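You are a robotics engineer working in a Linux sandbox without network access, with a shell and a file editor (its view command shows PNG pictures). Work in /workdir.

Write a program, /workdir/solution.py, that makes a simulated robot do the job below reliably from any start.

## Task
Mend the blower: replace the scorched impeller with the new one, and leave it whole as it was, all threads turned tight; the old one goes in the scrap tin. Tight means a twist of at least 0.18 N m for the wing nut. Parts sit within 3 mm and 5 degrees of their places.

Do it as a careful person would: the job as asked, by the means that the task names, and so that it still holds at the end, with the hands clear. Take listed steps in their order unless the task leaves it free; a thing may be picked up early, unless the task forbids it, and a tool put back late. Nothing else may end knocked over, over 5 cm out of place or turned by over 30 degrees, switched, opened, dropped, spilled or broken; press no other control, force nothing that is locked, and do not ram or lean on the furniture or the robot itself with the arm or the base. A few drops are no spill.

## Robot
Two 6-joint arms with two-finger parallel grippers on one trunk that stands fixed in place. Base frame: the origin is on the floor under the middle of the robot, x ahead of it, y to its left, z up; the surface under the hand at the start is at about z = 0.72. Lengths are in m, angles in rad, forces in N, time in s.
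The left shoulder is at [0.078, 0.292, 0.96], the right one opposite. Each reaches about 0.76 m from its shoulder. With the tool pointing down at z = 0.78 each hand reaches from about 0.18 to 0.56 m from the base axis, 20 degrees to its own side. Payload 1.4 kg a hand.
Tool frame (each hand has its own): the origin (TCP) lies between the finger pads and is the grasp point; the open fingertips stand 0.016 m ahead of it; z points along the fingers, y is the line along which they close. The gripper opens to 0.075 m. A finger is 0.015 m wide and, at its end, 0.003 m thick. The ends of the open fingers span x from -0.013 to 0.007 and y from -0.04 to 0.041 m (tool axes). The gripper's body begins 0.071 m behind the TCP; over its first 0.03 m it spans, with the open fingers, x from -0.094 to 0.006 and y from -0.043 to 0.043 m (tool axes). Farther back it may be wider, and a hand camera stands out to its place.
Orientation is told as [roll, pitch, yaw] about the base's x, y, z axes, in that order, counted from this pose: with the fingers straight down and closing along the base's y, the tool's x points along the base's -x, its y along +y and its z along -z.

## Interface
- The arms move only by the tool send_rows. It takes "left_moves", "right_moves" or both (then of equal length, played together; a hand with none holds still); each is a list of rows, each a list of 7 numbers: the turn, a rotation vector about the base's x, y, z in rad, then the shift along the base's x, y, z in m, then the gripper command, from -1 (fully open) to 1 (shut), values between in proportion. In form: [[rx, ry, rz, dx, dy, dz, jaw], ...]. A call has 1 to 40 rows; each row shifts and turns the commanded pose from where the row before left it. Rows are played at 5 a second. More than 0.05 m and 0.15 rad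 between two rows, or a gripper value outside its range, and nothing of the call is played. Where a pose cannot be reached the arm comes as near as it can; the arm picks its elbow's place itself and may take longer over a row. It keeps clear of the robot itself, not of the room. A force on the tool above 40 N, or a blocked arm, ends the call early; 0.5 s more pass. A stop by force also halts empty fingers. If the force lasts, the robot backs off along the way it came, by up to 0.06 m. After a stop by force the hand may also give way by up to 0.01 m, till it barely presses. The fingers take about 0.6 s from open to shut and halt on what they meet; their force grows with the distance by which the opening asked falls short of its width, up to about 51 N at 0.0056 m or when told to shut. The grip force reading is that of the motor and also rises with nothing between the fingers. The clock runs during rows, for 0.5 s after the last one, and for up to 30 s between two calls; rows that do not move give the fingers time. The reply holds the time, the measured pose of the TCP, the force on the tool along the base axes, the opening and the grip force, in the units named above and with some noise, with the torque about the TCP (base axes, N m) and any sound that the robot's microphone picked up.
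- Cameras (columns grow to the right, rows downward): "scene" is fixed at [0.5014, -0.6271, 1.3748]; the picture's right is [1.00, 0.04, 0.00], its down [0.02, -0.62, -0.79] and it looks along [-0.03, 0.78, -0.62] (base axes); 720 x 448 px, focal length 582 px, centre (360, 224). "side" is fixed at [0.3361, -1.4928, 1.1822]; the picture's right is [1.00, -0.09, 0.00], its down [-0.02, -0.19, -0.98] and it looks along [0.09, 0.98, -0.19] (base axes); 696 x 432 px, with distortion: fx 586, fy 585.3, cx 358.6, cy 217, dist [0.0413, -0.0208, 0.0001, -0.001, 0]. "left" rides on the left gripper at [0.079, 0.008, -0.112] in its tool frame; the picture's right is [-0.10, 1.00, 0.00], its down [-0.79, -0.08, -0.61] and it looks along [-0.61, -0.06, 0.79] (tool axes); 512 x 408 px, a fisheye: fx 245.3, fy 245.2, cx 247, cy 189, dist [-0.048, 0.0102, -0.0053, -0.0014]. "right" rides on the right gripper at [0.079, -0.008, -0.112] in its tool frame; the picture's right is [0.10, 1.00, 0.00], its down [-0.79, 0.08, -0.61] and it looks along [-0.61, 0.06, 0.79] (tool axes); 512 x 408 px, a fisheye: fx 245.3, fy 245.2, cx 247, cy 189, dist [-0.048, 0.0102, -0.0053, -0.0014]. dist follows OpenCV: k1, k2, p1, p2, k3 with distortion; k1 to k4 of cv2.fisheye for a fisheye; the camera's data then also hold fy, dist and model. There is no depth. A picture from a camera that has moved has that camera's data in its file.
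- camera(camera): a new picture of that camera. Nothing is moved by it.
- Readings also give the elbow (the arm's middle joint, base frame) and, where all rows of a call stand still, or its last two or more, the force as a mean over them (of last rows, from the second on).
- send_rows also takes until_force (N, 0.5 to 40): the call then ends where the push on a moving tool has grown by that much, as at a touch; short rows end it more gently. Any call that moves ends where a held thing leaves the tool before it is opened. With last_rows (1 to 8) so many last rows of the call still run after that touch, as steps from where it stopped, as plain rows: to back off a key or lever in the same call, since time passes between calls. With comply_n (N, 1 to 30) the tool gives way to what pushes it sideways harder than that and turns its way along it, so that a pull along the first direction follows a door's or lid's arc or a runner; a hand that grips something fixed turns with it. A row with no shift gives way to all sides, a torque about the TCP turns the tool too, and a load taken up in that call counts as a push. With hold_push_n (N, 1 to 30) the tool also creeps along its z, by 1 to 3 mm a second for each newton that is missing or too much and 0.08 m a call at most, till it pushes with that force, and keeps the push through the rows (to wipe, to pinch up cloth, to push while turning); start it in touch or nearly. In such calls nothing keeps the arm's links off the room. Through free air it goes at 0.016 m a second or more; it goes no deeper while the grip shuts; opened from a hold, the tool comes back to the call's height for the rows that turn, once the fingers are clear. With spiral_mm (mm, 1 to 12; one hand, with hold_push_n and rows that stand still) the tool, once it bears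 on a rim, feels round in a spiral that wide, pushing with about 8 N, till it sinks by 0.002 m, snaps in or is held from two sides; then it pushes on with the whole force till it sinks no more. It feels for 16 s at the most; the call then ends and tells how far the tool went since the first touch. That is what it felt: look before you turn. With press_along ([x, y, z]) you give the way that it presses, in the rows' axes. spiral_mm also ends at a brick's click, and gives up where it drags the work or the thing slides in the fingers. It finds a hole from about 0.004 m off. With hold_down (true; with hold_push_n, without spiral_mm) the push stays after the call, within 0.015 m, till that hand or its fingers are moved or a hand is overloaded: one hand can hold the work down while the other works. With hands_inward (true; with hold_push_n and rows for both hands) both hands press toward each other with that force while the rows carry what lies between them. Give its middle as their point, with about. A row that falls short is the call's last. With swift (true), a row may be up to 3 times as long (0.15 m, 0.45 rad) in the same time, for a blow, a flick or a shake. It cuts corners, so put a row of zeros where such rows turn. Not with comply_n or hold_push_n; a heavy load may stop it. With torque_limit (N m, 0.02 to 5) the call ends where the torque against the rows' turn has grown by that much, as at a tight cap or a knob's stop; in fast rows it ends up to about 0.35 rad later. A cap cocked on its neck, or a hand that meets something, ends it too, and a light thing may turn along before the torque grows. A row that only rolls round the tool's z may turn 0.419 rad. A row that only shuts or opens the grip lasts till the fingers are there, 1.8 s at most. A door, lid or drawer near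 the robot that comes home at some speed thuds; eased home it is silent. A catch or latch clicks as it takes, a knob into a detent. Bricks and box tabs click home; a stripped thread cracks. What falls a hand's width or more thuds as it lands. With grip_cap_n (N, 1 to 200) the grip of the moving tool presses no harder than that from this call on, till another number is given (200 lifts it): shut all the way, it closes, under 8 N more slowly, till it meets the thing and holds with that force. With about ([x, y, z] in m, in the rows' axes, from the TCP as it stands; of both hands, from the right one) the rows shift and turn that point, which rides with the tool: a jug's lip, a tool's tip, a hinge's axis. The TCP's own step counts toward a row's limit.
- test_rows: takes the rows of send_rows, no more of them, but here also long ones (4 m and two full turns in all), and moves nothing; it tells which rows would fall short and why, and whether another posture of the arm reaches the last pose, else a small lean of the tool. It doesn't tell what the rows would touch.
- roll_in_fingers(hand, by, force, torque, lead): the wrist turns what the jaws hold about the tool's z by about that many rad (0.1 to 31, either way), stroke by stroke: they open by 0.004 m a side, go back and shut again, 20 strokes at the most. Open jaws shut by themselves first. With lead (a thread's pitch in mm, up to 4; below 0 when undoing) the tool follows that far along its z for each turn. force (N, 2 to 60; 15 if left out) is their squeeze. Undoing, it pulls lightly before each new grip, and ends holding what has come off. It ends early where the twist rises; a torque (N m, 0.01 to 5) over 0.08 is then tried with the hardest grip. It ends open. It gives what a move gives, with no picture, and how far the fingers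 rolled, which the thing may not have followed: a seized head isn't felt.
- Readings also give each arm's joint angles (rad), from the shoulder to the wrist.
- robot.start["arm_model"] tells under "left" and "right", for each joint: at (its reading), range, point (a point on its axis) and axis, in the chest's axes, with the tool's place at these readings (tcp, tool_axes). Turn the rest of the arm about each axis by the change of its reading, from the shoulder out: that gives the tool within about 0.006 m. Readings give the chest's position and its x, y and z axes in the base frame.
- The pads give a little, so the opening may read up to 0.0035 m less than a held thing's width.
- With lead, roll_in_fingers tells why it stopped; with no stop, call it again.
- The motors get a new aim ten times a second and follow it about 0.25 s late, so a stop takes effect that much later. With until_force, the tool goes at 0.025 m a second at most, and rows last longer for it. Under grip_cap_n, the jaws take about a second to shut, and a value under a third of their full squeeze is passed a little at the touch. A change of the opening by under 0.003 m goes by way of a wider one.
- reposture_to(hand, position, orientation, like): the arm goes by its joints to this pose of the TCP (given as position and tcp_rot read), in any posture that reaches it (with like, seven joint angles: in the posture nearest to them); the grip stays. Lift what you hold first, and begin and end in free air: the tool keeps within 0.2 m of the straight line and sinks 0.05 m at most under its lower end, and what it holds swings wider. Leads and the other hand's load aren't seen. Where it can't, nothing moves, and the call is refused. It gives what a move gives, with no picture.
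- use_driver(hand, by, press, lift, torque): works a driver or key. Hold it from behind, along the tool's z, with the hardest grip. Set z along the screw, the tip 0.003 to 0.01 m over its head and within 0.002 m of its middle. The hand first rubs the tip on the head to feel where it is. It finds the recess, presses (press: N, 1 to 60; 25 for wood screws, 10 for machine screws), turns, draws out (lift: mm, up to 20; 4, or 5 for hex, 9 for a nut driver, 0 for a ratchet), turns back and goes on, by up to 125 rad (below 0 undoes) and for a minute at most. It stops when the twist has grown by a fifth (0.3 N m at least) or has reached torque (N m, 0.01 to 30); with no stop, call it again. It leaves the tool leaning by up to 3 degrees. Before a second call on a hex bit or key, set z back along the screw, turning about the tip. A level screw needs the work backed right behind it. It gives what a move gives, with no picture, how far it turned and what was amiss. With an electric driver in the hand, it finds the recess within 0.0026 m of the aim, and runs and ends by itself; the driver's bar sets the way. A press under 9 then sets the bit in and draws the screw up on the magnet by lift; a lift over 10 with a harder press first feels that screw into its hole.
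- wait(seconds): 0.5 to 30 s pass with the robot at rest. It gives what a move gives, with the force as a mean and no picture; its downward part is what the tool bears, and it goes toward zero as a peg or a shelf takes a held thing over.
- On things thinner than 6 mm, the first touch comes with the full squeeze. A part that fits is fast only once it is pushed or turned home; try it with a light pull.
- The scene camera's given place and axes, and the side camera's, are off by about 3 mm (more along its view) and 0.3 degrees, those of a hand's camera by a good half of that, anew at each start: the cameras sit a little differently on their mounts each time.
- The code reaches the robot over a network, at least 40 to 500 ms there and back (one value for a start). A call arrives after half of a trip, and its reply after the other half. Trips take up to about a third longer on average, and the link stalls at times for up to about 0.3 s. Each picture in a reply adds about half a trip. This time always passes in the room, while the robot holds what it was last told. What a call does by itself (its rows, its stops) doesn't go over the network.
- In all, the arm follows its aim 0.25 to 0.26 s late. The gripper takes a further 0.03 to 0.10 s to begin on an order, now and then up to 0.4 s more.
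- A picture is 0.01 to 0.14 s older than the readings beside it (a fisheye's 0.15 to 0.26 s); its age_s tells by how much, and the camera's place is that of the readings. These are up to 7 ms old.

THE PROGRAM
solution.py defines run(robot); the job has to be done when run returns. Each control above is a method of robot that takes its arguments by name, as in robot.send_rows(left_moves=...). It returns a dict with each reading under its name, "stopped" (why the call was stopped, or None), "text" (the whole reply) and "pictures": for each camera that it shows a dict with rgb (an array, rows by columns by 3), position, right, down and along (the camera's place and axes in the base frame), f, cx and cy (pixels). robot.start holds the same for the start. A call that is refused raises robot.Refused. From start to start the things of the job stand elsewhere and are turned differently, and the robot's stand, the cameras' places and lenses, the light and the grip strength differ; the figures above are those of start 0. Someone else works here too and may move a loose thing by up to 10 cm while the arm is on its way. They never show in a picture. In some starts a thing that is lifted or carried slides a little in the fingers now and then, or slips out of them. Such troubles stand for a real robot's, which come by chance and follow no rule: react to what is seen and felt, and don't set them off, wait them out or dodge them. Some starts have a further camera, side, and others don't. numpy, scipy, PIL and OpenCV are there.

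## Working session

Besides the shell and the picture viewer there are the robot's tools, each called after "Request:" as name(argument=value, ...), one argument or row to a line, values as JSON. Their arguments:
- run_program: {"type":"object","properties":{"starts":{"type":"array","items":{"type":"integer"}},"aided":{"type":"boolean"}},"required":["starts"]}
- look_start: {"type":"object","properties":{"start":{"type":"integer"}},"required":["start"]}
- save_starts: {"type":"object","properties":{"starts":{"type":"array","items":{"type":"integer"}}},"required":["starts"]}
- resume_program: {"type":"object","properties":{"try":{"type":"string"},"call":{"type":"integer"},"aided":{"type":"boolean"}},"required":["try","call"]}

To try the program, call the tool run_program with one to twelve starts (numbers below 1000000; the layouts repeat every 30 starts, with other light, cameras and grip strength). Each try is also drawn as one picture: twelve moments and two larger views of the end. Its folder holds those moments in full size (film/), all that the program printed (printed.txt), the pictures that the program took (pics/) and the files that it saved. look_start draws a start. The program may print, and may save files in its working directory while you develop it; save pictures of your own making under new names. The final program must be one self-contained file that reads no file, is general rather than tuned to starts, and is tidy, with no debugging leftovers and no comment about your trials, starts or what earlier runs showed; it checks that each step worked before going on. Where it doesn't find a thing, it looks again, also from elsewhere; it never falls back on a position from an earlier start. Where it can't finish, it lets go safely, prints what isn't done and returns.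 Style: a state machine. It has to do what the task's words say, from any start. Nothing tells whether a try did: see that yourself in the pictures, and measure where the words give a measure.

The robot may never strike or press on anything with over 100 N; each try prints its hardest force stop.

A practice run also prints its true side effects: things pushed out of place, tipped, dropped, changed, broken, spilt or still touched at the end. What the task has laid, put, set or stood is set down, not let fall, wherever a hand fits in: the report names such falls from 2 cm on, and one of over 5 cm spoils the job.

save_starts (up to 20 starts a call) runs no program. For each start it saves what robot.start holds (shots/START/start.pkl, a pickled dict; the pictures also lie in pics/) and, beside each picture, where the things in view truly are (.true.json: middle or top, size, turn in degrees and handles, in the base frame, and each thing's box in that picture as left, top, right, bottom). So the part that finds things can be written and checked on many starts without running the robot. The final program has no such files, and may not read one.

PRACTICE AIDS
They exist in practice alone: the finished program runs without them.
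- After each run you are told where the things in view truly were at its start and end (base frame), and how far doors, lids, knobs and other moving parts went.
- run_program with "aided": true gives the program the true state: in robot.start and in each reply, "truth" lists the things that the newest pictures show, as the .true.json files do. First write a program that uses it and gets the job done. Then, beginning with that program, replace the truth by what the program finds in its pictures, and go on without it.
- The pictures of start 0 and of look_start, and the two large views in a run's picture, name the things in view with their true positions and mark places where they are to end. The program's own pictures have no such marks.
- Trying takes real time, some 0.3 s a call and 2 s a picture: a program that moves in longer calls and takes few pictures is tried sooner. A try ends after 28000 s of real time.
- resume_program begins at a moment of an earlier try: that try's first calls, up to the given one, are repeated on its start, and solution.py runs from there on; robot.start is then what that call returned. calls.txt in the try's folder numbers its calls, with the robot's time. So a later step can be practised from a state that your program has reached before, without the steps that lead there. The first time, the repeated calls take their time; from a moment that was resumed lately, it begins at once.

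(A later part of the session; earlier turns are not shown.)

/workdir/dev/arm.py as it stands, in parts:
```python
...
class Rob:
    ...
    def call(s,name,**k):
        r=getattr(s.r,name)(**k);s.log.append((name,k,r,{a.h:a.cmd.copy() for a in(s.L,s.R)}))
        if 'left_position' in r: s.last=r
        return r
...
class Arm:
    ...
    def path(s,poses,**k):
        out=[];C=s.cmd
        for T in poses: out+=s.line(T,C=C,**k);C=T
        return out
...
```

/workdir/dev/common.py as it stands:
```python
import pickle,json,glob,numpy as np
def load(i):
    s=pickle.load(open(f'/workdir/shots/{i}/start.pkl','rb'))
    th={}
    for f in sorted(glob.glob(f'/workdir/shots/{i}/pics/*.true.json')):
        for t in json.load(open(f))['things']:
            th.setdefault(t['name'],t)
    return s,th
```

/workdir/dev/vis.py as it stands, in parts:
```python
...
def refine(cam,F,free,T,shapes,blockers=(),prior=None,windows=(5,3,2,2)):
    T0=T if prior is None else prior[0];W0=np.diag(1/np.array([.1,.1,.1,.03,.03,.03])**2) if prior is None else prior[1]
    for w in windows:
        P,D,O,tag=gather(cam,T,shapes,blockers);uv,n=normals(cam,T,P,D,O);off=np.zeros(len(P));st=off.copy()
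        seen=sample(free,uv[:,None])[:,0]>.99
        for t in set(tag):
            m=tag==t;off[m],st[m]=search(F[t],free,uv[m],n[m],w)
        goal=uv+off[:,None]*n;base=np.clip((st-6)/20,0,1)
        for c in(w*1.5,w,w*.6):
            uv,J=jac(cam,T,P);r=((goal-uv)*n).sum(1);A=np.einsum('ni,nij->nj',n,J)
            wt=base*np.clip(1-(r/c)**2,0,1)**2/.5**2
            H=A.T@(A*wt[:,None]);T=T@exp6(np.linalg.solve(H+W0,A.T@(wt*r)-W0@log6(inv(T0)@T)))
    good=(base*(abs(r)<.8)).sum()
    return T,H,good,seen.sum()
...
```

View /tmp/c.png

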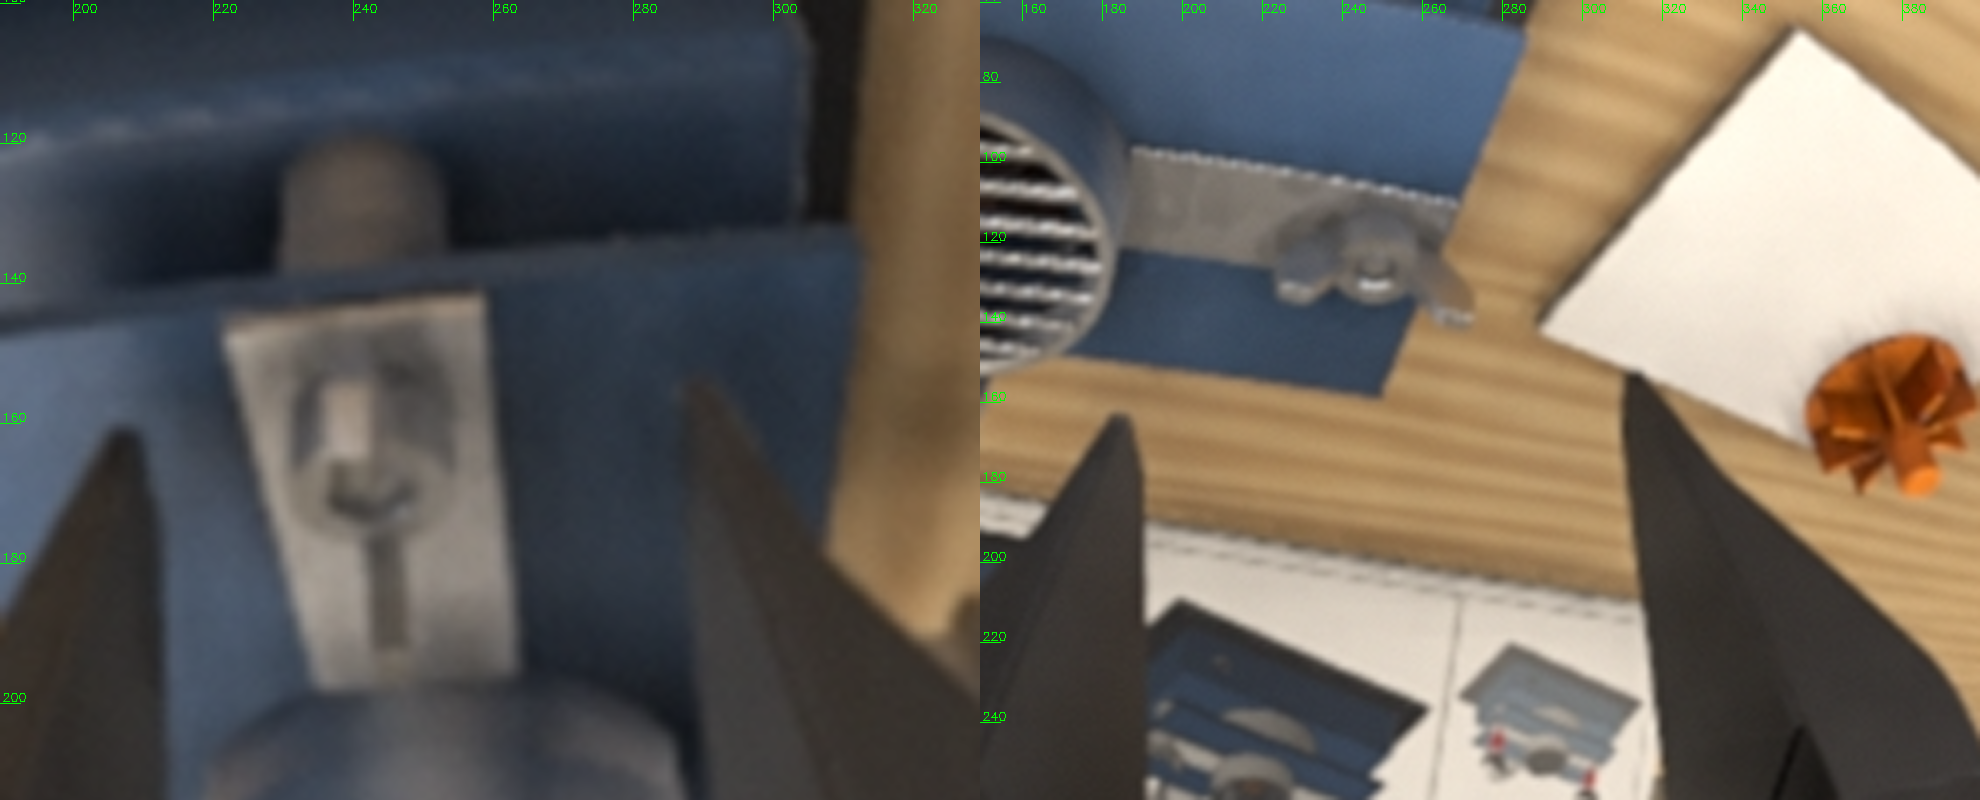

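```bash
mkdir -p /workdir/src; cd /workdir/src
cat > a_geom.py <<'E'
import cv2
import numpy as np

cv2.setNumThreads(1)
UP = np.array([0.0, 0.0, 1.0])
TOOL_DOWN = np.diag([-1.0, 1.0, -1.0])


# ---------------------------------------------------------------- rigid motions

def rot(vector):
    return cv2.Rodrigues(np.array(vector, float))[0]


def rotvec(R):
    sine = np.array([R[2, 1] - R[1, 2], R[0, 2] - R[2, 0], R[1, 0] - R[0, 1]]) / 2
    if np.trace(R) > 2.9999:
        return sine
    return cv2.Rodrigues(np.ascontiguousarray(R))[0].ravel()


def orthonormal(R):
    u, _, vt = np.linalg.svd(R)
    return u @ vt


def frame(R, position):
    T = np.eye(4)
    T[:3, :3], T[:3, 3] = R, position
    return T


def shift(x, y, z):
    return frame(np.eye(3), [x, y, z])


def flat(x, y, z, yaw):
    return frame(rot(UP * yaw), [x, y, z])


def inv(T):
    return frame(T[:3, :3].T, -T[:3, :3].T @ T[:3, 3])


def carry(T, points):
    return np.asarray(points, float) @ T[:3, :3].T + T[:3, 3]


def exp6(x):
    return frame(rot(x[:3]), x[3:])


def log6(T):
    return np.r_[rotvec(T[:3, :3]), T[:3, 3]]


def heading(T):
    return np.arctan2(T[1, 0], T[0, 0])


def slant(T):
    return np.arccos(np.clip(T[2, 2], -1, 1))


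def wrap(angle, period=2 * np.pi):
    return (angle + period / 2) % period - period / 2


def norm(v):
    return float(np.linalg.norm(v))


def cross(a, b):
    return a[..., [1, 2, 0]] * b[..., [2, 0, 1]] - a[..., [2, 0, 1]] * b[..., [1, 2, 0]]


def tool_axes(yaw, lean=0.0):
    """Fingers down, turned by yaw; a positive lean lowers the camera's side."""
    return rot(UP * yaw) @ rot([0, -lean, 0]) @ TOOL_DOWN
E
cat > b_vision.py <<'E'


# ---------------------------------------------------------------- cameras

class Picture:
    """A picture with its lens; `mask` marks the pixels that the fingers leave free."""

    def __init__(self, data):
        axes = np.array([data['right'], data['down'], data['along']], float).T
        self.pose = frame(orthonormal(axes), data['position'])
        self.focal = np.array([data['f'], data.get('fy', data['f'])])
        self.centre = np.array([data['cx'], data['cy']]) - 0.5
        self.k = np.array(data.get('dist', np.zeros(5)), float)
        self.fisheye = data.get('model') == 'fisheye'
        self.rgb = np.asarray(data['rgb'], np.float32)[..., :3]
        self.mask = np.ones(self.rgb.shape[:2], np.float32)

    def pixels(self, points):
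        """Where points, given in the camera's axes, show."""
        k = self.k
        if self.fisheye:
            r = np.hypot(points[..., 0], points[..., 1]) + 1e-12
            t = np.arctan2(r, points[..., 2])
            s = t * t
            scale = t * (1 + s * (k[0] + s * (k[1] + s * (k[2] + s * k[3])))) / r
            return points[..., :2] * scale[..., None] * self.focal + self.centre
        x = points[..., :2] / np.maximum(points[..., 2:], 1e-3)
        s = np.minimum((x * x).sum(-1, keepdims=True), 1.0)
        return x * (1 + s * (k[0] + s * (k[1] + s * k[4]))) * self.focal + self.centre

    def rays(self, pixels):
        """Unit rays through pixels, in the camera's axes."""
        x, k = (np.asarray(pixels, float) - self.centre) / self.focal, self.k
        if self.fisheye:
            t = bent = np.linalg.norm(x, axis=-1, keepdims=True) + 1e-12
            for _ in range(6):
                s = t * t
                t = bent / (1 + s * (k[0] + s * (k[1] + s * (k[2] + s * k[3]))))
            return np.concatenate([x / bent * np.sin(t), np.cos(t)], -1)
        y = x
        for _ in range(6):
            s = (y * y).sum(-1, keepdims=True)
            y = x / (1 + s * (k[0] + s * (k[1] + s * k[4])))
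        ray = np.concatenate([y, np.ones_like(y[..., :1])], -1)
        return ray / np.linalg.norm(ray, axis=-1, keepdims=True)

    def project(self, points):
        return self.pixels(carry(inv(self.pose), points))

    def on_level(self, pixels, height):
        """Where the rays through pixels meet the level plane at that height."""
        ray = self.rays(pixels) @ self.pose[:3, :3].T
        return self.pose[:3, 3] + ray * (height - self.pose[2, 3]) / np.minimum(ray[..., 2:], -1e-3)

    def hide_gripper(self, mount, width):
        hidden = np.zeros(self.mask.shape, np.uint8)
        to_camera = inv(mount)
        for side in (-1, 1):
            finger = FINGER * [1, side, 1] + [0, side * width / 2, 0]
            for piece in (finger[:5], finger[3:]):
                points = ((piece[:, None] + piece[None]) / 2).reshape(-1, 3)
                outline = np.round(self.pixels(carry(to_camera, points))).astype(np.int32)
                cv2.fillConvexPoly(hidden, cv2.convexHull(outline), 1)
        rail = self.pixels(carry(to_camera, [[0.006, y, -0.063] for y in np.linspace(-0.08, 0.08, 17)]))
        body = np.vstack([rail, [[rail[-1, 0], 999], [rail[0, 0], 999]]])
        cv2.fillPoly(hidden, [np.round(body).astype(np.int32)], 1)
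        hidden = cv2.dilate(hidden, disc(3))
        v, u = np.indices(hidden.shape)
        hidden[np.hypot(u - self.centre[0], v - self.centre[1]) > 245] = 1
        hidden[:3] = hidden[-3:] = hidden[:, :3] = hidden[:, -3:] = 1
        self.mask = (hidden == 0).astype(np.float32)


FINGER = np.array([[6, 0, 17], [6, 3, 17], [-3, 0, 17], [-14, 0, 2], [6, 7, -8],
                   [6, 27, -55], [6, 28, -72], [-53, 0, -50], [6, 0, -72]]) / 1000


def disc(radius):
    return cv2.getStructuringElement(cv2.MORPH_ELLIPSE, (2 * radius + 1,) * 2)


def sample(image, pixels):
    """Image values at pixels (any shape, last axis column and row); zero outside."""
    at = np.asarray(pixels, np.float32)
    grid = at.reshape(len(at), -1, 2)
    values = cv2.remap(image, grid[..., 0], grid[..., 1], cv2.INTER_LINEAR)
    return values.reshape(at.shape[:-1] + image.shape[2:])


# ---------------------------------------------------------------- shapes and their edges

class Box:
    """An upright box; `look` names the feature that rises outward across its outline."""

    def __init__(self, x, y, low, high, half_x, half_y, look=None):
        self.middle = np.array([x, y, (low + high) / 2])
        self.half = np.array([half_x, half_y, (high - low) / 2])
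        self.look = look

    def outline(self, eye):
        """Points on the silhouette, with its direction and the way out of the shape."""
        eye, axes, pieces = eye - self.middle, np.eye(3), []
        for a, b, c in ((0, 1, 2), (1, 2, 0), (2, 0, 1)):
            count = int(round(self.half[a] / 0.002))
            along = ((np.arange(count) + 0.5) / max(count, 1) * 2 - 1)[:, None] * self.half[a] * axes[a]
            for sb, sc in ((-1, -1), (-1, 1), (1, -1), (1, 1)):
                if count > 2 and (sb * eye[b] > self.half[b]) != (sc * eye[c] > self.half[c]):
                    out = axes[b] * sb + axes[c] * sc
                    pieces.append(np.broadcast_arrays(self.middle + out * self.half + along, axes[a], out))
        return [np.vstack(part) for part in zip(*pieces)]

    def hides(self, eye, points, grow=0.0015):
        ray = np.where(abs(points - eye) < 1e-9, 1e-9, points - eye)
        a = (self.middle - self.half - grow - eye) / ray
        b = (self.middle + self.half + grow - eye) / ray
        enter, leave = np.minimum(a, b).max(1), np.maximum(a, b).min(1)
        return (enter < leave) & (enter < 1) & (leave > 0)


class Drum:
    """An upright cylinder, used like Box."""

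    def __init__(self, x, y, low, high, radius, look=None):
        self.foot = np.array([x, y, 0.0])
        self.low, self.high, self.radius, self.look = low, high, radius, look

    def outline(self, eye):
        eye = eye - self.foot
        angles = np.linspace(0, 2 * np.pi, max(16, int(self.radius / 0.0005)), endpoint=False)
        out = np.c_[np.cos(angles), np.sin(angles), 0 * angles]
        near = (out @ eye > self.radius)[:, None]
        pieces = [[self.foot + out * self.radius + np.where(near, self.low, self.high) * UP,
                   cross(UP, out), out + np.where(near, -1, 1) * UP]]
        distance = norm(eye[:2])
        heights = np.arange(self.low + 0.0015, self.high, 0.003)[:, None]
        for side in (-1, 1) if distance > self.radius else ():
            angle = np.arctan2(eye[1], eye[0]) + side * np.arccos(self.radius / distance)
            out = np.array([np.cos(angle), np.sin(angle), 0])
            pieces.append(np.broadcast_arrays(self.foot + out * self.radius + heights * UP, UP, out))
        return [np.vstack(part) for part in zip(*pieces)]

    def hides(self, eye, points, grow=0.0015):
        ray, eye = points - eye, eye - self.foot
        a = (ray[:, :2] ** 2).sum(1) + 1e-12
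        b = ray[:, :2] @ eye[:2]
        square = b * b - a * (eye[:2] @ eye[:2] - (self.radius + grow) ** 2)
        root = np.sqrt(np.maximum(square, 0))
        rise = np.where(abs(ray[:, 2]) < 1e-9, 1e-9, ray[:, 2])
        low, high = (self.low - eye[2]) / rise, (self.high + grow - eye[2]) / rise
        enter = np.maximum((-b - root) / a, np.minimum(low, high))
        leave = np.minimum((-b + root) / a, np.maximum(low, high))
        return (square > 0) & (enter < leave) & (enter < 1) & (leave > 0)


def feature(rgb, look):
    red, green, blue = rgb[..., 0], rgb[..., 1], rgb[..., 2]
    return {'dark': lambda: rgb.mean(2), 'blue': lambda: red - blue}[look]()


class EdgeFit:
    """Fits the pose of a set of shapes, in the camera's axes, to their outlines in a picture."""

    def __init__(self, picture, shapes):
        self.picture, self.shapes = picture, shapes
        self.images = {s.look: feature(picture.rgb, s.look) for s in shapes if s.look}

    def edges(self, T):
        eye, pieces = inv(T)[:3, 3], []
        for shape in self.shapes:
            if not shape.look:
                continue
            points, along, out = shape.outline(eye)
            free = np.ones(len(points), bool)
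            for other in self.shapes:
                if other is not shape and shape.look == other.look == 'blue':
                    free &= ~other.hides(eye, points + (points - eye) * 2, 0.003)
                elif other is not shape:
                    free &= ~other.hides(eye, points + (eye - points) * 0.02)
            pieces.append([points[free], along[free], out[free], np.full(free.sum(), shape.look)])
        points, along, out, looks = [np.concatenate(part) for part in zip(*pieces)]
        at, ahead, beside = [self.picture.pixels(carry(T, points + d * 1e-4)) for d in (0, along, out)]
        normal = (ahead - at)[:, ::-1] * [1, -1]
        normal /= np.linalg.norm(normal, axis=1, keepdims=True) + 1e-12
        return points, at, normal * np.sign((normal * (beside - at)).sum(1, keepdims=True)), looks

    def slopes(self, T, points):
        at = self.picture.pixels(carry(T, points))
        moved = [self.picture.pixels(carry(T @ exp6(d), points)) for d in np.eye(6) * 1e-5]
        return at, (np.stack(moved, -1) - at[..., None]) / 1e-5

    def search(self, image, at, normal, reach):
        """Offset and strength of the steepest rise along each normal."""
        steps = np.arange(-reach - 1.5, reach + 1.51, 0.5)
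        line = at[:, None] + steps[None, :, None] * normal[:, None]
        side = (normal[:, ::-1] * [-1, 1])[:, None]
        values = sum(sample(image, line + k * side) for k in (-1, 0, 1)) / 3
        rise = values[:, 4:] - values[:, :-4]
        best, rows = np.clip(rise.argmax(1), 1, rise.shape[1] - 2), np.arange(len(at))
        a, b, c = rise[rows, best - 1], rise[rows, best], rise[rows, best + 1]
        offset = steps[best + 2] + 0.25 * np.clip((a - c) / np.minimum(a - 2 * b + c, -1e-6), -2, 2)
        free = sample(self.picture.mask, at + offset[:, None] * normal) > 0.99
        return offset, b * (free & (b >= a) & (b >= c))

    def refine(self, T, expected, weight, reaches=(5, 3, 2, 2)):
        """Returns the pose, its information matrix, and how many edge points fit of those in view."""
        for reach in reaches:
            points, at, normal, looks = self.edges(T)
            seen = sample(self.picture.mask, at) > 0.99 if len(at) else np.zeros(0, bool)
            if seen.sum() < 6:
                return T, np.zeros((6, 6)), 0, 1
            points, at, normal, looks = points[seen], at[seen], normal[seen], looks[seen]
            offset, strength = np.zeros((2, len(at)))
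            for look in set(looks):
                own = looks == look
                offset[own], strength[own] = self.search(self.images[look], at[own], normal[own], reach)
            found, trust = at + offset[:, None] * normal, np.clip((strength - 6) / 20, 0, 1)
            for cut in (1.5 * reach, reach, 0.6 * reach):
                at, slope = self.slopes(T, points)
                miss, A = ((found - at) * normal).sum(1), np.einsum('ni,nij->nj', normal, slope)
                w = trust * np.clip(1 - (miss / cut) ** 2, 0, 1) ** 2
                information = A.T @ (A * w[:, None])
                pull = A.T @ (w * miss) - weight @ log6(inv(expected) @ T)
                T = T @ exp6(np.linalg.solve(information + weight, pull))
        return T, information, (trust * (abs(miss) < 0.8)).sum(), len(at)

    def guesses(self, T, weight, reach):
        """Rough poses, from sliding, turning and zooming the outline over the picture."""
        points, at, normal, looks = self.edges(T)
        rows, columns = self.picture.mask.shape
        inside = np.flatnonzero((abs(at - [columns / 2, rows / 2]) < [columns / 2, rows / 2]).all(1))
        if len(inside) < 6:
            return []
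        some = inside[::max(1, len(inside) // 120)]
        points, at, normal, looks = points[some], at[some], normal[some].astype(np.float32), looks[some]
        fields, pad = {}, reach + 60
        for look in set(looks):
            image = cv2.GaussianBlur(self.images[look], (0, 0), 1.5)
            slope = np.dstack([cv2.Sobel(image, -1, 1, 0), cv2.Sobel(image, -1, 0, 1)]) / 8
            slope *= self.picture.mask[..., None] / (np.linalg.norm(slope, axis=2, keepdims=True) + 4)
            fields[look] = np.pad(slope, ((pad, pad), (pad, pad), (0, 0)))
        middle, found = at.mean(0), []
        for turn in np.linspace(-0.075, 0.075, 7):
            for zoom in np.linspace(0.94, 1.06, 5):
                moved = (at - middle) @ (zoom * rot(UP * turn)[:2, :2]).T + middle
                votes = sum(np.maximum(fields[look][v - reach:v + reach + 1:2, u - reach:u + reach + 1:2] @ n, 0) ** 3
                            for (u, v), n, look in zip(np.round(moved).astype(int) + pad, normal, looks))
                row, column = np.unravel_index(votes.argmax(), votes.shape)
                found.append((votes.max(), moved + [2 * column - reach, 2 * row - reach]))
        poses = []
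        for _, moved in sorted(found, key=lambda f: -f[0])[:3]:
            X = T
            for _ in range(4):
                at, slope = self.slopes(X, points)
                A = slope.reshape(-1, 6)
                pull = A.T @ (moved - at).ravel() / len(at) - weight @ log6(inv(T) @ X)
                X = X @ exp6(np.linalg.solve(A.T @ A / len(at) + weight, pull))
            poses.append(X)
        return poses

    def fit(self, expected, spread, reach=30):
        """The best fit about an expected pose whose covariance is `spread`."""
        weight = np.linalg.inv(spread)
        best = self.refine(expected, expected, weight)
        if reach and best[2] < 0.75 * best[3]:
            tries = [self.refine(T, expected, weight) for T in self.guesses(expected, weight, reach)]
            best = max([best] + tries, key=lambda result: result[2])
        return best
E
cat > c_arm.py <<'E'


# ---------------------------------------------------------------- an arm's kinematics and their errors

JOINTS = [0, 1, 3, 4, 5, 6]


class Chain:
    """The six moving joints of one arm, as its motors see them."""

    def __init__(self, start, hand):
        model = start['arm_model'][hand]
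        chest = frame(np.array(start['chest axes']).T, start['chest position'])
        self.zero = np.array(model['at'])[JOINTS]
        self.limits = np.array(model['range'])[JOINTS].T
        self.points = carry(chest, model['point'])[JOINTS]
        axes = np.array(model['axis'])[JOINTS] @ chest[:3, :3].T
        self.axes = axes / np.linalg.norm(axes, axis=1, keepdims=True)
        self.tool = frame(orthonormal(chest[:3, :3] @ np.array(model['tool_axes']).T), carry(chest, model['tcp']))

    def links(self, q):
        """The tool's pose, and each joint's axis and a point on it."""
        R, p, axes, points = np.eye(3), np.zeros(3), [], []
        for axis, point, angle in zip(self.axes, self.points, q - self.zero):
            axes.append(R @ axis)
            points.append(R @ point + p)
            R = R @ rot(axis * angle)
            p = points[-1] - R @ point
        return frame(R, p) @ self.tool, np.array(axes), np.array(points)

    def pose(self, q):
        return self.links(q)[0]

    def jacobian(self, q):
        T, axes, points = self.links(q)
        return T, np.vstack([axes.T, cross(axes, T[:3, 3] - points).T])

    def solve(self, goal, q):
        """Joint angles for a pose, from a seed; None if there are none nearby."""
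        for _ in range(30):
            T, J = self.jacobian(q)
            miss = np.r_[rotvec(goal[:3, :3] @ T[:3, :3].T), goal[:3, 3] - T[:3, 3]]
            if abs(miss).max() < 1e-5:
                return q
            step = np.linalg.solve(J.T @ J + 1e-6 * np.eye(6), J.T @ miss)
            q = q + step * min(1, 0.4 / abs(step).max())
        return None

    def loads(self, q):
        """Rough gravity torques at the joints."""
        T, axes, points = self.links(q)
        centres = np.array([points[1:3].mean(0), points[2:4].mean(0), points[3:5].mean(0), points[5],
                            carry(T, [-0.035, 0, -0.1])])
        weights = -9.8 * np.array([1.2, 1.0, 0.45, 0.4, 0.9]) * (np.arange(5) + 2 > np.arange(6)[:, None])
        levers = np.einsum('jm,jmk->jk', weights, centres[None] - points[:, None])
        return (cross(levers, UP) * axes).sum(1)


class Calibration:
    """A Kalman filter for where an arm truly is, fed by its camera's views of the blower.

    Its state: joint offsets, sag under load, play (which fades as the arm moves on), the
    camera's seat on the hand, and the blower's pose.
    """

    OFFSET, SAG, PLAY, SEAT, BLOWER = (slice(6 * i, 6 * i + 6) for i in range(5))
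    PLAY_SPREAD = np.array([2, 2, 2, 4, 5, 5]) / 1000

    def __init__(self, chain, mount):
        self.chain, self.mount = chain, mount
        self.state = np.zeros(30)
        self.spread = np.diag(np.r_[[0.025] * 6, 0, 0.002, 0.003, 0.012, 0.02, 0.02, self.PLAY_SPREAD,
                                    [0.003] * 3, 0.0012, 0.0012, 0.002, np.zeros(6)] ** 2)
        self.origin, self.seen_from = np.eye(4), chain.zero

    def place_blower(self, pose, distance, angle):
        self.origin = pose
        self.state[self.BLOWER] = self.spread[self.BLOWER] = self.spread[:, self.BLOWER] = 0
        self.spread[self.BLOWER, self.BLOWER] = np.diag(np.r_[1e-4, 1e-4, angle, distance, distance, 1e-3] ** 2)

    @property
    def blower(self):
        return self.origin @ exp6(self.state[self.BLOWER])

    @property
    def seat(self):
        return self.mount @ exp6(self.state[self.SEAT])

    def kept(self, q):
        return np.exp(-abs(q - self.seen_from).max() / 0.6)

    def bend(self, q):
        """True joint angles less those read."""
        x = self.state
        return x[self.OFFSET] + x[self.SAG] * self.chain.loads(q) + x[self.PLAY] * self.kept(q)

    def move_to(self, q):
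        kept = 0.9 * self.kept(q)
        self.state[self.PLAY] *= kept
        self.spread[self.PLAY] *= kept
        self.spread[:, self.PLAY] *= kept
        self.spread[self.PLAY, self.PLAY] += np.diag((1 - kept ** 2) * self.PLAY_SPREAD ** 2)
        self.seen_from = q

    def view(self, state):
        """The blower in the camera's axes."""
        q = self.seen_from
        true = q + state[self.OFFSET] + state[self.SAG] * self.chain.loads(q) + state[self.PLAY]
        return inv(self.chain.pose(true) @ self.mount @ exp6(state[self.SEAT])) @ self.origin @ exp6(state[self.BLOWER])

    def observe(self, fitter, least=0.4):
        """Fits the blower's edges and, if enough of them fit, takes the result in."""
        expected = self.view(self.state)
        J = np.array([log6(inv(expected) @ self.view(self.state + d)) for d in np.eye(30) * 1e-5]).T / 1e-5
        spread = J @ self.spread @ J.T + np.eye(6) * 1e-8
        T, information, good, seen = fitter.fit(expected, spread)
        if good < max(15, least * seen):
            return False
        weight = np.linalg.inv(spread)
        gain = self.spread @ J.T @ weight
        for _ in range(3):
            self.state = self.state + gain @ log6(inv(self.view(self.state)) @ T)
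        self.spread = self.spread - gain @ (spread - np.linalg.inv(information + weight)) @ gain.T
        return True


# ---------------------------------------------------------------- moving an arm

class Trouble(Exception):
    """A step did not work."""


class Link:
    """The robot, with its newest readings."""

    def __init__(self, robot):
        self.robot, self.readings = robot, robot.start

    def call(self, name, **arguments):
        reply = getattr(self.robot, name)(**arguments)
        if 'left_position' in reply:
            self.readings = reply
        return reply

    def picture(self, camera):
        return Picture(self.call('camera', camera=camera)['pictures'][camera])


def jaw_for(width):
    return float(np.clip(1 - 2 * width / 0.075, -1, 1))


def glide(start, goal, step=0.035, turn=0.13):
    """Poses on a straight line from start to goal, slowing down toward the end."""
    spin, way = rotvec(goal[:3, :3] @ start[:3, :3].T), goal[:3, 3] - start[:3, 3]
    count = max(1, int(np.ceil(max(norm(way) / step, norm(spin) / turn) - 0.6)))
    shares = np.cumsum([1.0] * count + [0.45, 0.15])
    return [frame(rot(spin * s) @ start[:3, :3], start[:3, 3] + way * s) for s in shares / shares[-1]]


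class Arm:
    """Moves one arm through true poses.

    Friction lets each joint trail its command by `bias + way * drag`, where way is the
    direction of its last motion; both are learnt from free moves and added to the commands.
    """

    def __init__(self, link, hand):
        self.link, self.hand = link, hand
        start = link.robot.start
        self.chain = Chain(start, hand)
        self.calibration = Calibration(self.chain, inv(self.read_pose()) @ Picture(start['pictures'][hand]).pose)
        self.trail = np.c_[np.zeros(6), [0.003, 0.014, 0.010, 0.005, 0.004, 0.003]]
        self.doubt = np.array([np.diag([b, d]) ** 2 for b, d in zip(self.trail[:, 1] * 0.7, self.trail[:, 1] * 0.3)])
        self.jaw = jaw_for(self.read('width'))
        self.start_over()

    def start_over(self):
        self.command, self.aim, self.way, self.goal = self.read_pose(), self.joints(), np.zeros(6), self.pose()
        self.commanded = self.aim

    def read(self, name):
        return self.link.readings[f'{self.hand}_{name}']

    def read_pose(self):
        roll, pitch, yaw = self.read('tcp_rot')
        return frame(rot(UP * yaw) @ rot([0, pitch, 0]) @ rot([roll, 0, 0]) @ TOOL_DOWN, self.read('position'))

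    def joints(self):
        coarse = np.array(self.read('joint angles'))[JOINTS]
        fine = self.chain.solve(self.read_pose(), coarse)
        return coarse if fine is None else fine

    def pose(self):
        q = self.joints()
        return self.chain.pose(q + self.calibration.bend(q))

    def joints_for(self, pose, seed):
        """Joint readings at which the tool is truly at this pose; None if out of reach."""
        true = self.chain.solve(pose, seed)
        if true is None:
            return None
        q = true - self.calibration.bend(true)
        q = true - self.calibration.bend(q)
        low, high = self.chain.limits
        return q if (q > low + 0.015).all() and (q < high - 0.015).all() and q[2] > 0.36 else None

    def look(self):
        """A picture whose pose is the camera's true one, as far as that is known."""
        picture = self.link.picture(self.hand)
        self.calibration.move_to(self.joints())
        picture.hide_gripper(self.calibration.seat, self.read('width'))
        picture.pose = self.pose() @ self.calibration.seat
        return picture

    def follow(self, steps, learn=False, **options):
        """Plays poses; a number among them is a jaw opening, taken up while the tool stands still."""
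        rows, q = [], self.joints()
        travel, resting = np.zeros(6), q
        longest = (0.14, 0.44) if options.get('swift') else (0.049, 0.148)
        for step in steps:
            if np.ndim(step) == 0:
                self.jaw = jaw_for(step)
                rows.append([0.0] * 6 + [self.jaw])
                continue
            q = self.joints_for(step, q)
            if q is None:
                raise Trouble(f'a pose is out of the {self.hand} arm\'s reach')
            moves = abs(q - resting) > 0.0007
            self.way = np.where(moves, np.sign(q - resting), self.way)
            travel, resting = travel + abs(q - resting) * moves, np.where(moves, q, resting)
            self.commanded = np.where(travel > 0, resting + self.trail[:, 0] + self.way * self.trail[:, 1], self.commanded)
            command = self.chain.pose(self.commanded)
            spin, way = rotvec(command[:3, :3] @ self.command[:3, :3].T), command[:3, 3] - self.command[:3, 3]
            parts = int(max(norm(way) / longest[0], norm(spin) / longest[1])) + 1
            rows += [(np.r_[spin, way] / parts).tolist() + [self.jaw]] * parts
            self.command, self.aim, self.goal = command, q, step
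        for first in range(0, len(rows), 40):
            reply = self.link.call('send_rows', **{f'{self.hand}_moves': rows[first:first + 40]}, **options)
            if reply['stopped'] or 'short' in reply['text']:
                self.start_over()
                return reply
        if learn:
            self.learn(travel)
        return reply

    def learn(self, travel):
        trailing = self.commanded - self.joints()
        for i in np.flatnonzero(travel):
            self.doubt[i] += np.diag([0.3, 0.1]) ** 2 * self.trail[i, 1] ** 2 * min(1, 0.1 + travel[i] / 0.3)
            h = np.array([1, self.way[i]])
            gain = self.doubt[i] @ h / (h @ self.doubt[i] @ h + 0.001 ** 2)
            self.trail[i] += gain * (trailing[i] - h @ self.trail[i])
            self.doubt[i] -= np.outer(gain, h @ self.doubt[i])
        self.trail[:, 1] = np.clip(self.trail[:, 1], 0.001, 0.03)

    def go(self, *goals, step=0.035, learn=True, **options):
        """Straight moves through the goals, which may include jaw openings."""
        steps, here = [], self.pose()
        for goal in goals:
            if np.ndim(goal):
                steps, here = steps + glide(here, goal, step), goal
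            else:
                steps.append(goal)
        return self.follow(steps + [here], learn, **options)

    def miss(self):
        return self.pose()[:3, 3] - self.goal[:3, 3]

    def settle(self, goal, within=0.0008, tries=4):
        """Small corrections in free air, till the tool is at the goal."""
        for _ in range(tries):
            if norm(self.pose()[:3, 3] - goal[:3, 3]) < within:
                break
            self.follow([goal, goal], learn=True)
E
cat > /workdir/dev/h.py <<'E'
import sys,pickle,os,time,glob
src=''.join(open(f).read() for f in sorted(glob.glob('/workdir/src/[a-y]_*.py')))
exec(compile(src,'/tmp/built.py','exec'));open('/tmp/built.py','w').write(src)
np.set_printoptions(suppress=True,linewidth=220,precision=4)
rad=np.radians
def mm(v): return (np.asarray(v)*1e3).round(1)
class LogLink(Link):
    def __init__(s,robot): super().__init__(robot);s.log=[];s.n=0
    def call(s,name,**k):
        r=super().call(name,**k);s.n+=1;s.last=r
        s.log.append((name,k,{a:b for a,b in r.items() if a!='pictures'}))
        x=[l for l in r['text'].split('\n') if l.strip() and not l.startswith(('left_','right_','chest','time','left joints','right joints'))]
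        if name!='camera' and (x or r['stopped']): print('   >',s.n,r['stopped'],x)
        return r
    def __getstate__(s): return {'n':s.n,'readings':s.readings}
def show(a,tag=''):
    print(tag,'#',a.link.n,'t',a.link.readings['time_s'],'miss',mm(a.miss()),'dq',mm(a.joints()-a.aim).round(0),'c-q',mm(a.commanded-a.joints()).round(0),'F',a.read('contact_force'),'M',a.read('moment'),'w',a.read('width'),'g',a.read('grip_force'))
def truth(link,B,*names):
    for t in link.last.get('truth',[]):
        if any(n in t['name'] for n in names) and 'centre' in t: print('   T',t['name'],t['centre'],mm(carry(inv(B),t['centre'])),t.get('yaw'),t.get('tilt'),t.get('foot_top_z'))
def checkpoint(name,link,state):
    pickle.dump((link,state),open(f'ck_{name}.pkl','wb'));print('CHECKPOINT',name,'call',link.n)
def restore(path,robot):
    link,state=pickle.load(open(path,'rb'));link.robot=robot;link.log=[];link.last=robot.start
    if 'left_position' in robot.start: link.readings=robot.start
    return link,state
BODY0=[Box(0,0,0,.0072,.1045,.0615,'dark'),Box(0,0,.007,.043,.0843,.0445,'blue'),Box(.017,.07,.04,.068,.013,.03),Drum(0,0,.04,.07,.04),Drum(.072,0,.04,.085,.008),Drum(-.072,0,.04,.085,.008)]
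COVER0=[Box(0,0,.0702,.0737,.0847,.0437,'blue')]
TOP0=[Drum(0,0,.074,.095,.029),Box(0,0,.074,.076,.084,.011),Box(.072,0,.076,.094,.017,.007),Box(-.072,0,.076,.094,.017,.007)]
def see(a,shapes,least=.4):
    p=a.look();c=a.calibration;L0=inv(c.blower)@a.pose();f=EdgeFit(p,shapes);fit=f.fit
    def spy(*x,**k): r=fit(*x,**k);f.res=r;return r
    f.fit=spy;ok=c.observe(f,least);L=inv(c.blower)@a.pose();p.pose=a.pose()@c.seat
    print('see #',a.link.n,ok,int(f.res[2]),f.res[3],'tool',mm(L[:3,3]),'corr',mm((L-L0)[:3,3]),np.degrees(rotvec(L[:3,:3]@L0[:3,:3].T)).round(2));return p
E
cat > /workdir/solution.py <<'E'
import sys; sys.path.insert(0,'/workdir/dev')
from h import *
def run(robot):
    sys.stdout=open('out.txt','w',1)
    link=LogLink(robot);a=Arm(link,'left');r=Arm(link,'right');c=a.calibration
    th={t['name']:t for t in robot.start['truth']};t=th['blue fan cover']
    c.place_blower(flat(*t['centre'][:2],.72,rad(t['yaw'])),.003,.02)
    ALL=BODY0+COVER0+TOP0;L=.3
    def P(p,yaw,lean=L):
        R=tool_axes(yaw,lean);return frame(R,np.array(p)-R@[.0015,0,.016])
    def PB(p,yaw,lean=L): return P(carry(c.blower,p),yaw,lean)
    def bearing(p): return np.arctan2(p[1]-.3,p[0]-.06)
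    try:
        r.go(frame(TOOL_DOWN,[.22,-.3,.98]))
        by=heading(c.blower);f=bearing(c.blower[:3,3])
        for y,h in((0,.17),(1.2,.14),(-1.2,.14)):
            a.go(PB([0,0,h],f+y));show(a);see(a,ALL)
        spots=[[.46,.22,.72],[.45,.27,.72]] if t['centre'][0]<.4 else [[.46,.27,.72],[.42,.33,.72]]
        for sx,spot in zip((-.072,.072),spots):
            f=bearing(carry(c.blower,[sx,0,0]));y0,y1=f-np.pi/2,f+np.pi/2;ys=f+wrap(by-f,np.pi)
            z=.079;a.go(PB([sx,0,.125],ys),.046);see(a,ALL)
            a.go(PB([sx,0,z+.002],ys),step=.015);show(a,'down');see(a,ALL)
            for k in range(3): a.settle(PB([sx,0,z],ys),tries=1);show(a,'settle')
            see(a,ALL);a.follow([0.],grip_cap_n=30);show(a,'grip')
            def arc(u,v,z): 
                n=max(1,int(abs(v-u)/.3+.5));s=np.cumsum([.5]+[1]*(n-1)+[.5,.15]);return [PB([sx,0,z],u+(v-u)*x) for x in s/s[-1]]
            done=0
            while done<50:
                dz=(y1-ys)/2/np.pi*.001;done+=y1-ys
                if done>29:
                    a.follow(arc(ys,y1,z+dz),swift=True);p0=a.pose()[2,3];show(a,'turn')
                    a.follow([PB([sx,0,z+.004],y1),PB([sx,0,z+.008],y1),PB([sx,0,z+.008],y1)]);rise=a.pose()[2,3]-p0;show(a,'pull');print('turns',done/2/np.pi,'rise',mm(rise))
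                    if rise>.004: break
                    a.follow([PB([sx,0,z],y1)]*2+[.046]+arc(y1,y0,z+dz)+[0.],swift=True)
                else:
                    a.follow(arc(ys,y1,z+dz)+[.046]+arc(y1,y0,z+dz)+[0.],swift=True)
                z+=dz;ys=y0;show(a,'stroke')
                if int(done/np.pi)%4==0: see(a,ALL);truth(link,c.blower,'nut')
            a.go(PB([sx,0,.13],y1),step=.015);show(a,'lift');a.go(PB([sx,0,.13],f));see(a,ALL);truth(link,c.blower,'nut','body')
            f=bearing(spot);a.go(P(np.add(spot,[0,0,.13]),f),P(np.add(spot,[0,0,.02]),f));show(a,'over');see(a,ALL)
            for z in(.008,.004,.001,-.002): a.go(P(np.add(spot,[0,0,z]),f),learn=False);show(a,f'down {z}')
            see(a,ALL);truth(link,c.blower,'nut');a.follow([.046]);see(a,ALL);a.go(P(np.add(spot,[0,0,.04]),f));see(a,ALL);truth(link,c.blower,'nut')
            a.go(P(np.add(spot,[0,0,.13]),f));show(a)
            print(mm(c.state).reshape(5,6),mm(a.trail).T,sep='\n')
        checkpoint('nuts',link,(a,r))
    finally: pickle.dump(link.log,open('log.pkl','wb'))
E
cd /workdir; python3 - <<'E'
import sys;sys.path.insert(0,'dev')
from h import *
from common import load
s,th=load(8)
class R: start=s
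l=Link(R);a=Arm(l,'left');print(a.calibration.mount,a.pose()-a.read_pose(),a.chain.loads(a.joints()))
t=th['blue fan cover'];c=a.calibration;c.place_blower(flat(*t['centre'][:2],.72,rad(t['yaw'])),.003,.02)
for h in('left','right'):
  a=Arm(l,h);c=a.calibration;c.place_blower(flat(*t['centre'][:2],.72,rad(t['yaw'])),.003,.02)
  p=Picture(s['pictures'][h]);p.hide_gripper(c.mount,.075);t0=time.time();print(c.observe(EdgeFit(p,BODY0+COVER0+TOP0)),time.time()-t0,mm(c.state))
E
```

```text
[[-0.0973 -0.7868 -0.6095  0.0794]
 [ 0.9953 -0.0779 -0.0583  0.0084]
 [-0.0016 -0.6123  0.7906 -0.1113]
 [ 0.      0.      0.      1.    ]] [[ 0.  0.  0.  0.]
 [ 0. -0.  0.  0.]
 [-0.  0.  0.  0.]
 [ 0.  0.  0.  0.]] [0.     8.7981 5.5739 0.0147 0.0205 0.0002]
True 0.02341485023498535 [  3.8  -0.9   2.5 -21.2   6.   11.1   0.   -0.    0.2  -0.1   0.1   0.    0.   -0.    0.   -0.5   0.2   0.4  -0.3   0.1  -0.1  -0.1  -0.2   0.2  -0.    0.  -11.1   0.3   0.9   0.1]
True 0.15363216400146484 [ -1.2  -3.3   4.1   3.8 -29.   -4.5   0.   -0.2   0.3   0.   -1.    0.   -0.   -0.    0.    0.1  -1.2  -0.2   0.3   0.3   0.2  -0.1  -0.   -0.1  -0.   -0.   -2.9  -0.3   0.4  -0. ]
```

Request:
run_program(
  starts=[8,0],
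  aided=true,
)

```text
start 8: the program ran to its end; ended at 289 s after 101 calls; force stops 0; side effects: none; picture: runs/009_start8/film.png
truly, at the start (base frame, m): blower body middle [0.354, 0.069, 0.762], turned -52.0 degrees; blue fan cover middle [0.339, 0.057, 0.799], turned -52.0 degrees; finger guard middle [0.339, 0.057, 0.804], turned -52.0 degrees; impeller middle [0.27, 0.284, 0.747], turned 74.0 degrees; wing nut middle [0.294, 0.114, 0.805], turned -52.0 degrees; wing nut middle [0.383, 0.001, 0.805], turned -52.0 degrees; scorched impeller middle [0.339, 0.057, 0.787], turned -52.0 degrees; scrap tin top [0.657, -0.036, 0.724], turned -68.0 degrees; spares board middle [0.258, 0.308, 0.724], turned -62.0 degrees; leaflet middle [0.602, 0.366, 0.853], turned -37.0 degrees; scrap tin middle [0.657, -0.036, 0.737], turned -68.0 degrees
truly, at the end (base frame, m): blower body middle [0.354, 0.069, 0.762], turned -52.0 degrees; blue fan cover middle [0.339, 0.057, 0.799], turned -52.0 degrees; finger guard middle [0.339, 0.057, 0.804], turned -52.0 degrees; impeller middle [0.27, 0.284, 0.747], turned 74.0 degrees; wing nut middle [0.464, 0.22, 0.729], turned -34.0 degrees; wing nut middle [0.452, 0.278, 0.729], turned -26.0 degrees; scorched impeller middle [0.339, 0.057, 0.787], turned -52.0 degrees; scrap tin top [0.657, -0.036, 0.724], turned -68.0 degrees; leaflet middle [0.602, 0.366, 0.853], turned -37.0 degrees; spares board middle [0.258, 0.308, 0.724], turned -62.0 degrees; scrap tin middle [0.657, -0.036, 0.737], turned -68.0 degrees

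start 0: the program crashed; ended at 171 s after 62 calls; force stops 0; side effects: blower nut is still touched; picture: runs/009_start0/film.png
truly, at the start (base frame, m): blower body middle [0.477, 0.083, 0.762], turned -47.0 degrees; blue fan cover middle [0.464, 0.07, 0.799], turned -47.0 degrees; finger guard middle [0.464, 0.07, 0.804], turned -47.0 degrees; impeller middle [0.323, 0.318, 0.747], turned -131.0 degrees; wing nut middle [0.414, 0.122, 0.805], turned -47.0 degrees; wing nut middle [0.513, 0.017, 0.805], turned -47.0 degrees; scorched impeller middle [0.464, 0.07, 0.787], turned -47.0 degrees; scrap tin top [0.69, -0.074, 0.724], turned -48.0 degrees; spares board middle [0.328, 0.263, 0.724], turned -59.0 degrees; take-away box right back ear middle [0.357, -0.015, 0.611], turned to 0.0 degrees (shut 90.0, open 0.0); take-away box right lid wing middle [0.446, -0.089, 0.611], turned to 0.0 degrees (shut 90.0, open 0.0); take-away box right side middle [0.276, 0.066, 0.611], turned to 0.0 degrees (shut 90.0, open 0.0); take-away box back wall middle [0.448, 0.075, 0.611], turned to -0.0 degrees (shut 90.0, open 0.0); take-away box front wall middle [0.285, 0.239, 0.611], turned to -0.0 degrees (shut 90.0, open 0.0); take-away box lid middle [0.526, -0.003, 0.611], turned to 0.0 degrees (shut 90.0, open 0.0); take-away box right front ear middle [0.195, 0.148, 0.611], turned to -0.0 degrees (shut 90.0, open 0.0)
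truly, at the end (base frame, m): blower body middle [0.477, 0.083, 0.762], turned -47.0 degrees; blue fan cover middle [0.464, 0.07, 0.799], turned -47.0 degrees; finger guard middle [0.464, 0.07, 0.804], turned -47.0 degrees; impeller middle [0.323, 0.318, 0.747], turned -131.0 degrees; wing nut middle [0.475, 0.272, 0.729], turned -6.0 degrees; wing nut middle [0.513, 0.017, 0.805], turned -47.0 degrees; scorched impeller middle [0.464, 0.07, 0.787], turned -47.0 degrees; scrap tin top [0.69, -0.074, 0.724], turned -48.0 degrees; take-away box lid middle [0.526, -0.003, 0.611], turned to 0.0 degrees (shut 90.0, open 0.0); scrap tin middle [0.69, -0.074, 0.737], turned -48.0 degrees; take-away box back wall middle [0.448, 0.075, 0.611], turned to -0.0 degrees (shut 90.0, open 0.0); take-away box right lid wing middle [0.446, -0.089, 0.611], turned to 0.0 degrees (shut 90.0, open 0.0); take-away box lid flap middle [0.601, -0.078, 0.611], turned to 0.0 degrees (shut 90.0, open 0.0); take-away box right back ear middle [0.357, -0.015, 0.611], turned to 0.0 degrees (shut 90.0, open 0.0); take-away box middle [0.367, 0.157, 0.611], turned -135.0 degrees; take-away box right side middle [0.276, 0.066, 0.611], turned to 0.0 degrees (shut 90.0, open 0.0)
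truly, parts that move: take-away box right back ear turns from 90 (shut) to 0 (open) degrees: 0 at the start, 0 to 0 on the way, 0 at the end; take-away box right lid wing turns from 90 (shut) to 0 (open) degrees: 0 at the start, 0 to 0 on the way, 0 at the end; take-away box right side turns from 90 (shut) to 0 (open) degrees: 0 at the start, 0 to 0 on the way, 0 at the end; take-away box back wall turns from 90 (shut) to 0 (open) degrees: -0 at the start, -0 to -0 on the way, -0 at the end; take-away box front wall turns from 90 (shut) to 0 (open) degrees: -0 at the start, -0 to -0 on the way, -0 at the end; take-away box lid turns from 90 (shut) to 0 (open) degrees: 0 at the start, 0 to 0 on the way, 0 at the end; take-away box right front ear turns from 90 (shut) to 0 (open) degrees: -0 at the start, -0 to -0 on the way, -0 at the end; take-away box inner wall turns from 90 (shut) to 0 (open) degrees: -0 at the start, -0 to -0 on the way, -0 at the end
Traceback (most recent call last):
  File "solution.py", line 36, in run
    a.follow(arc(ys,y1,z+dz)+[.046]+arc(y1,y0,z+dz)+[0.],swift=True)
    ~~~~~~~~^^^^^^^^^^^^^^^^^^^^^^^^^^^^^^^^^^^^^^^^^^^^^^^^^^^^^^^^
  File "/tmp/built.py", line 574, in follow
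    raise Trouble(f'a pose is out of the {self.hand} arm\'s reach')
h.Trouble: a pose is out of the left arm's reach
```

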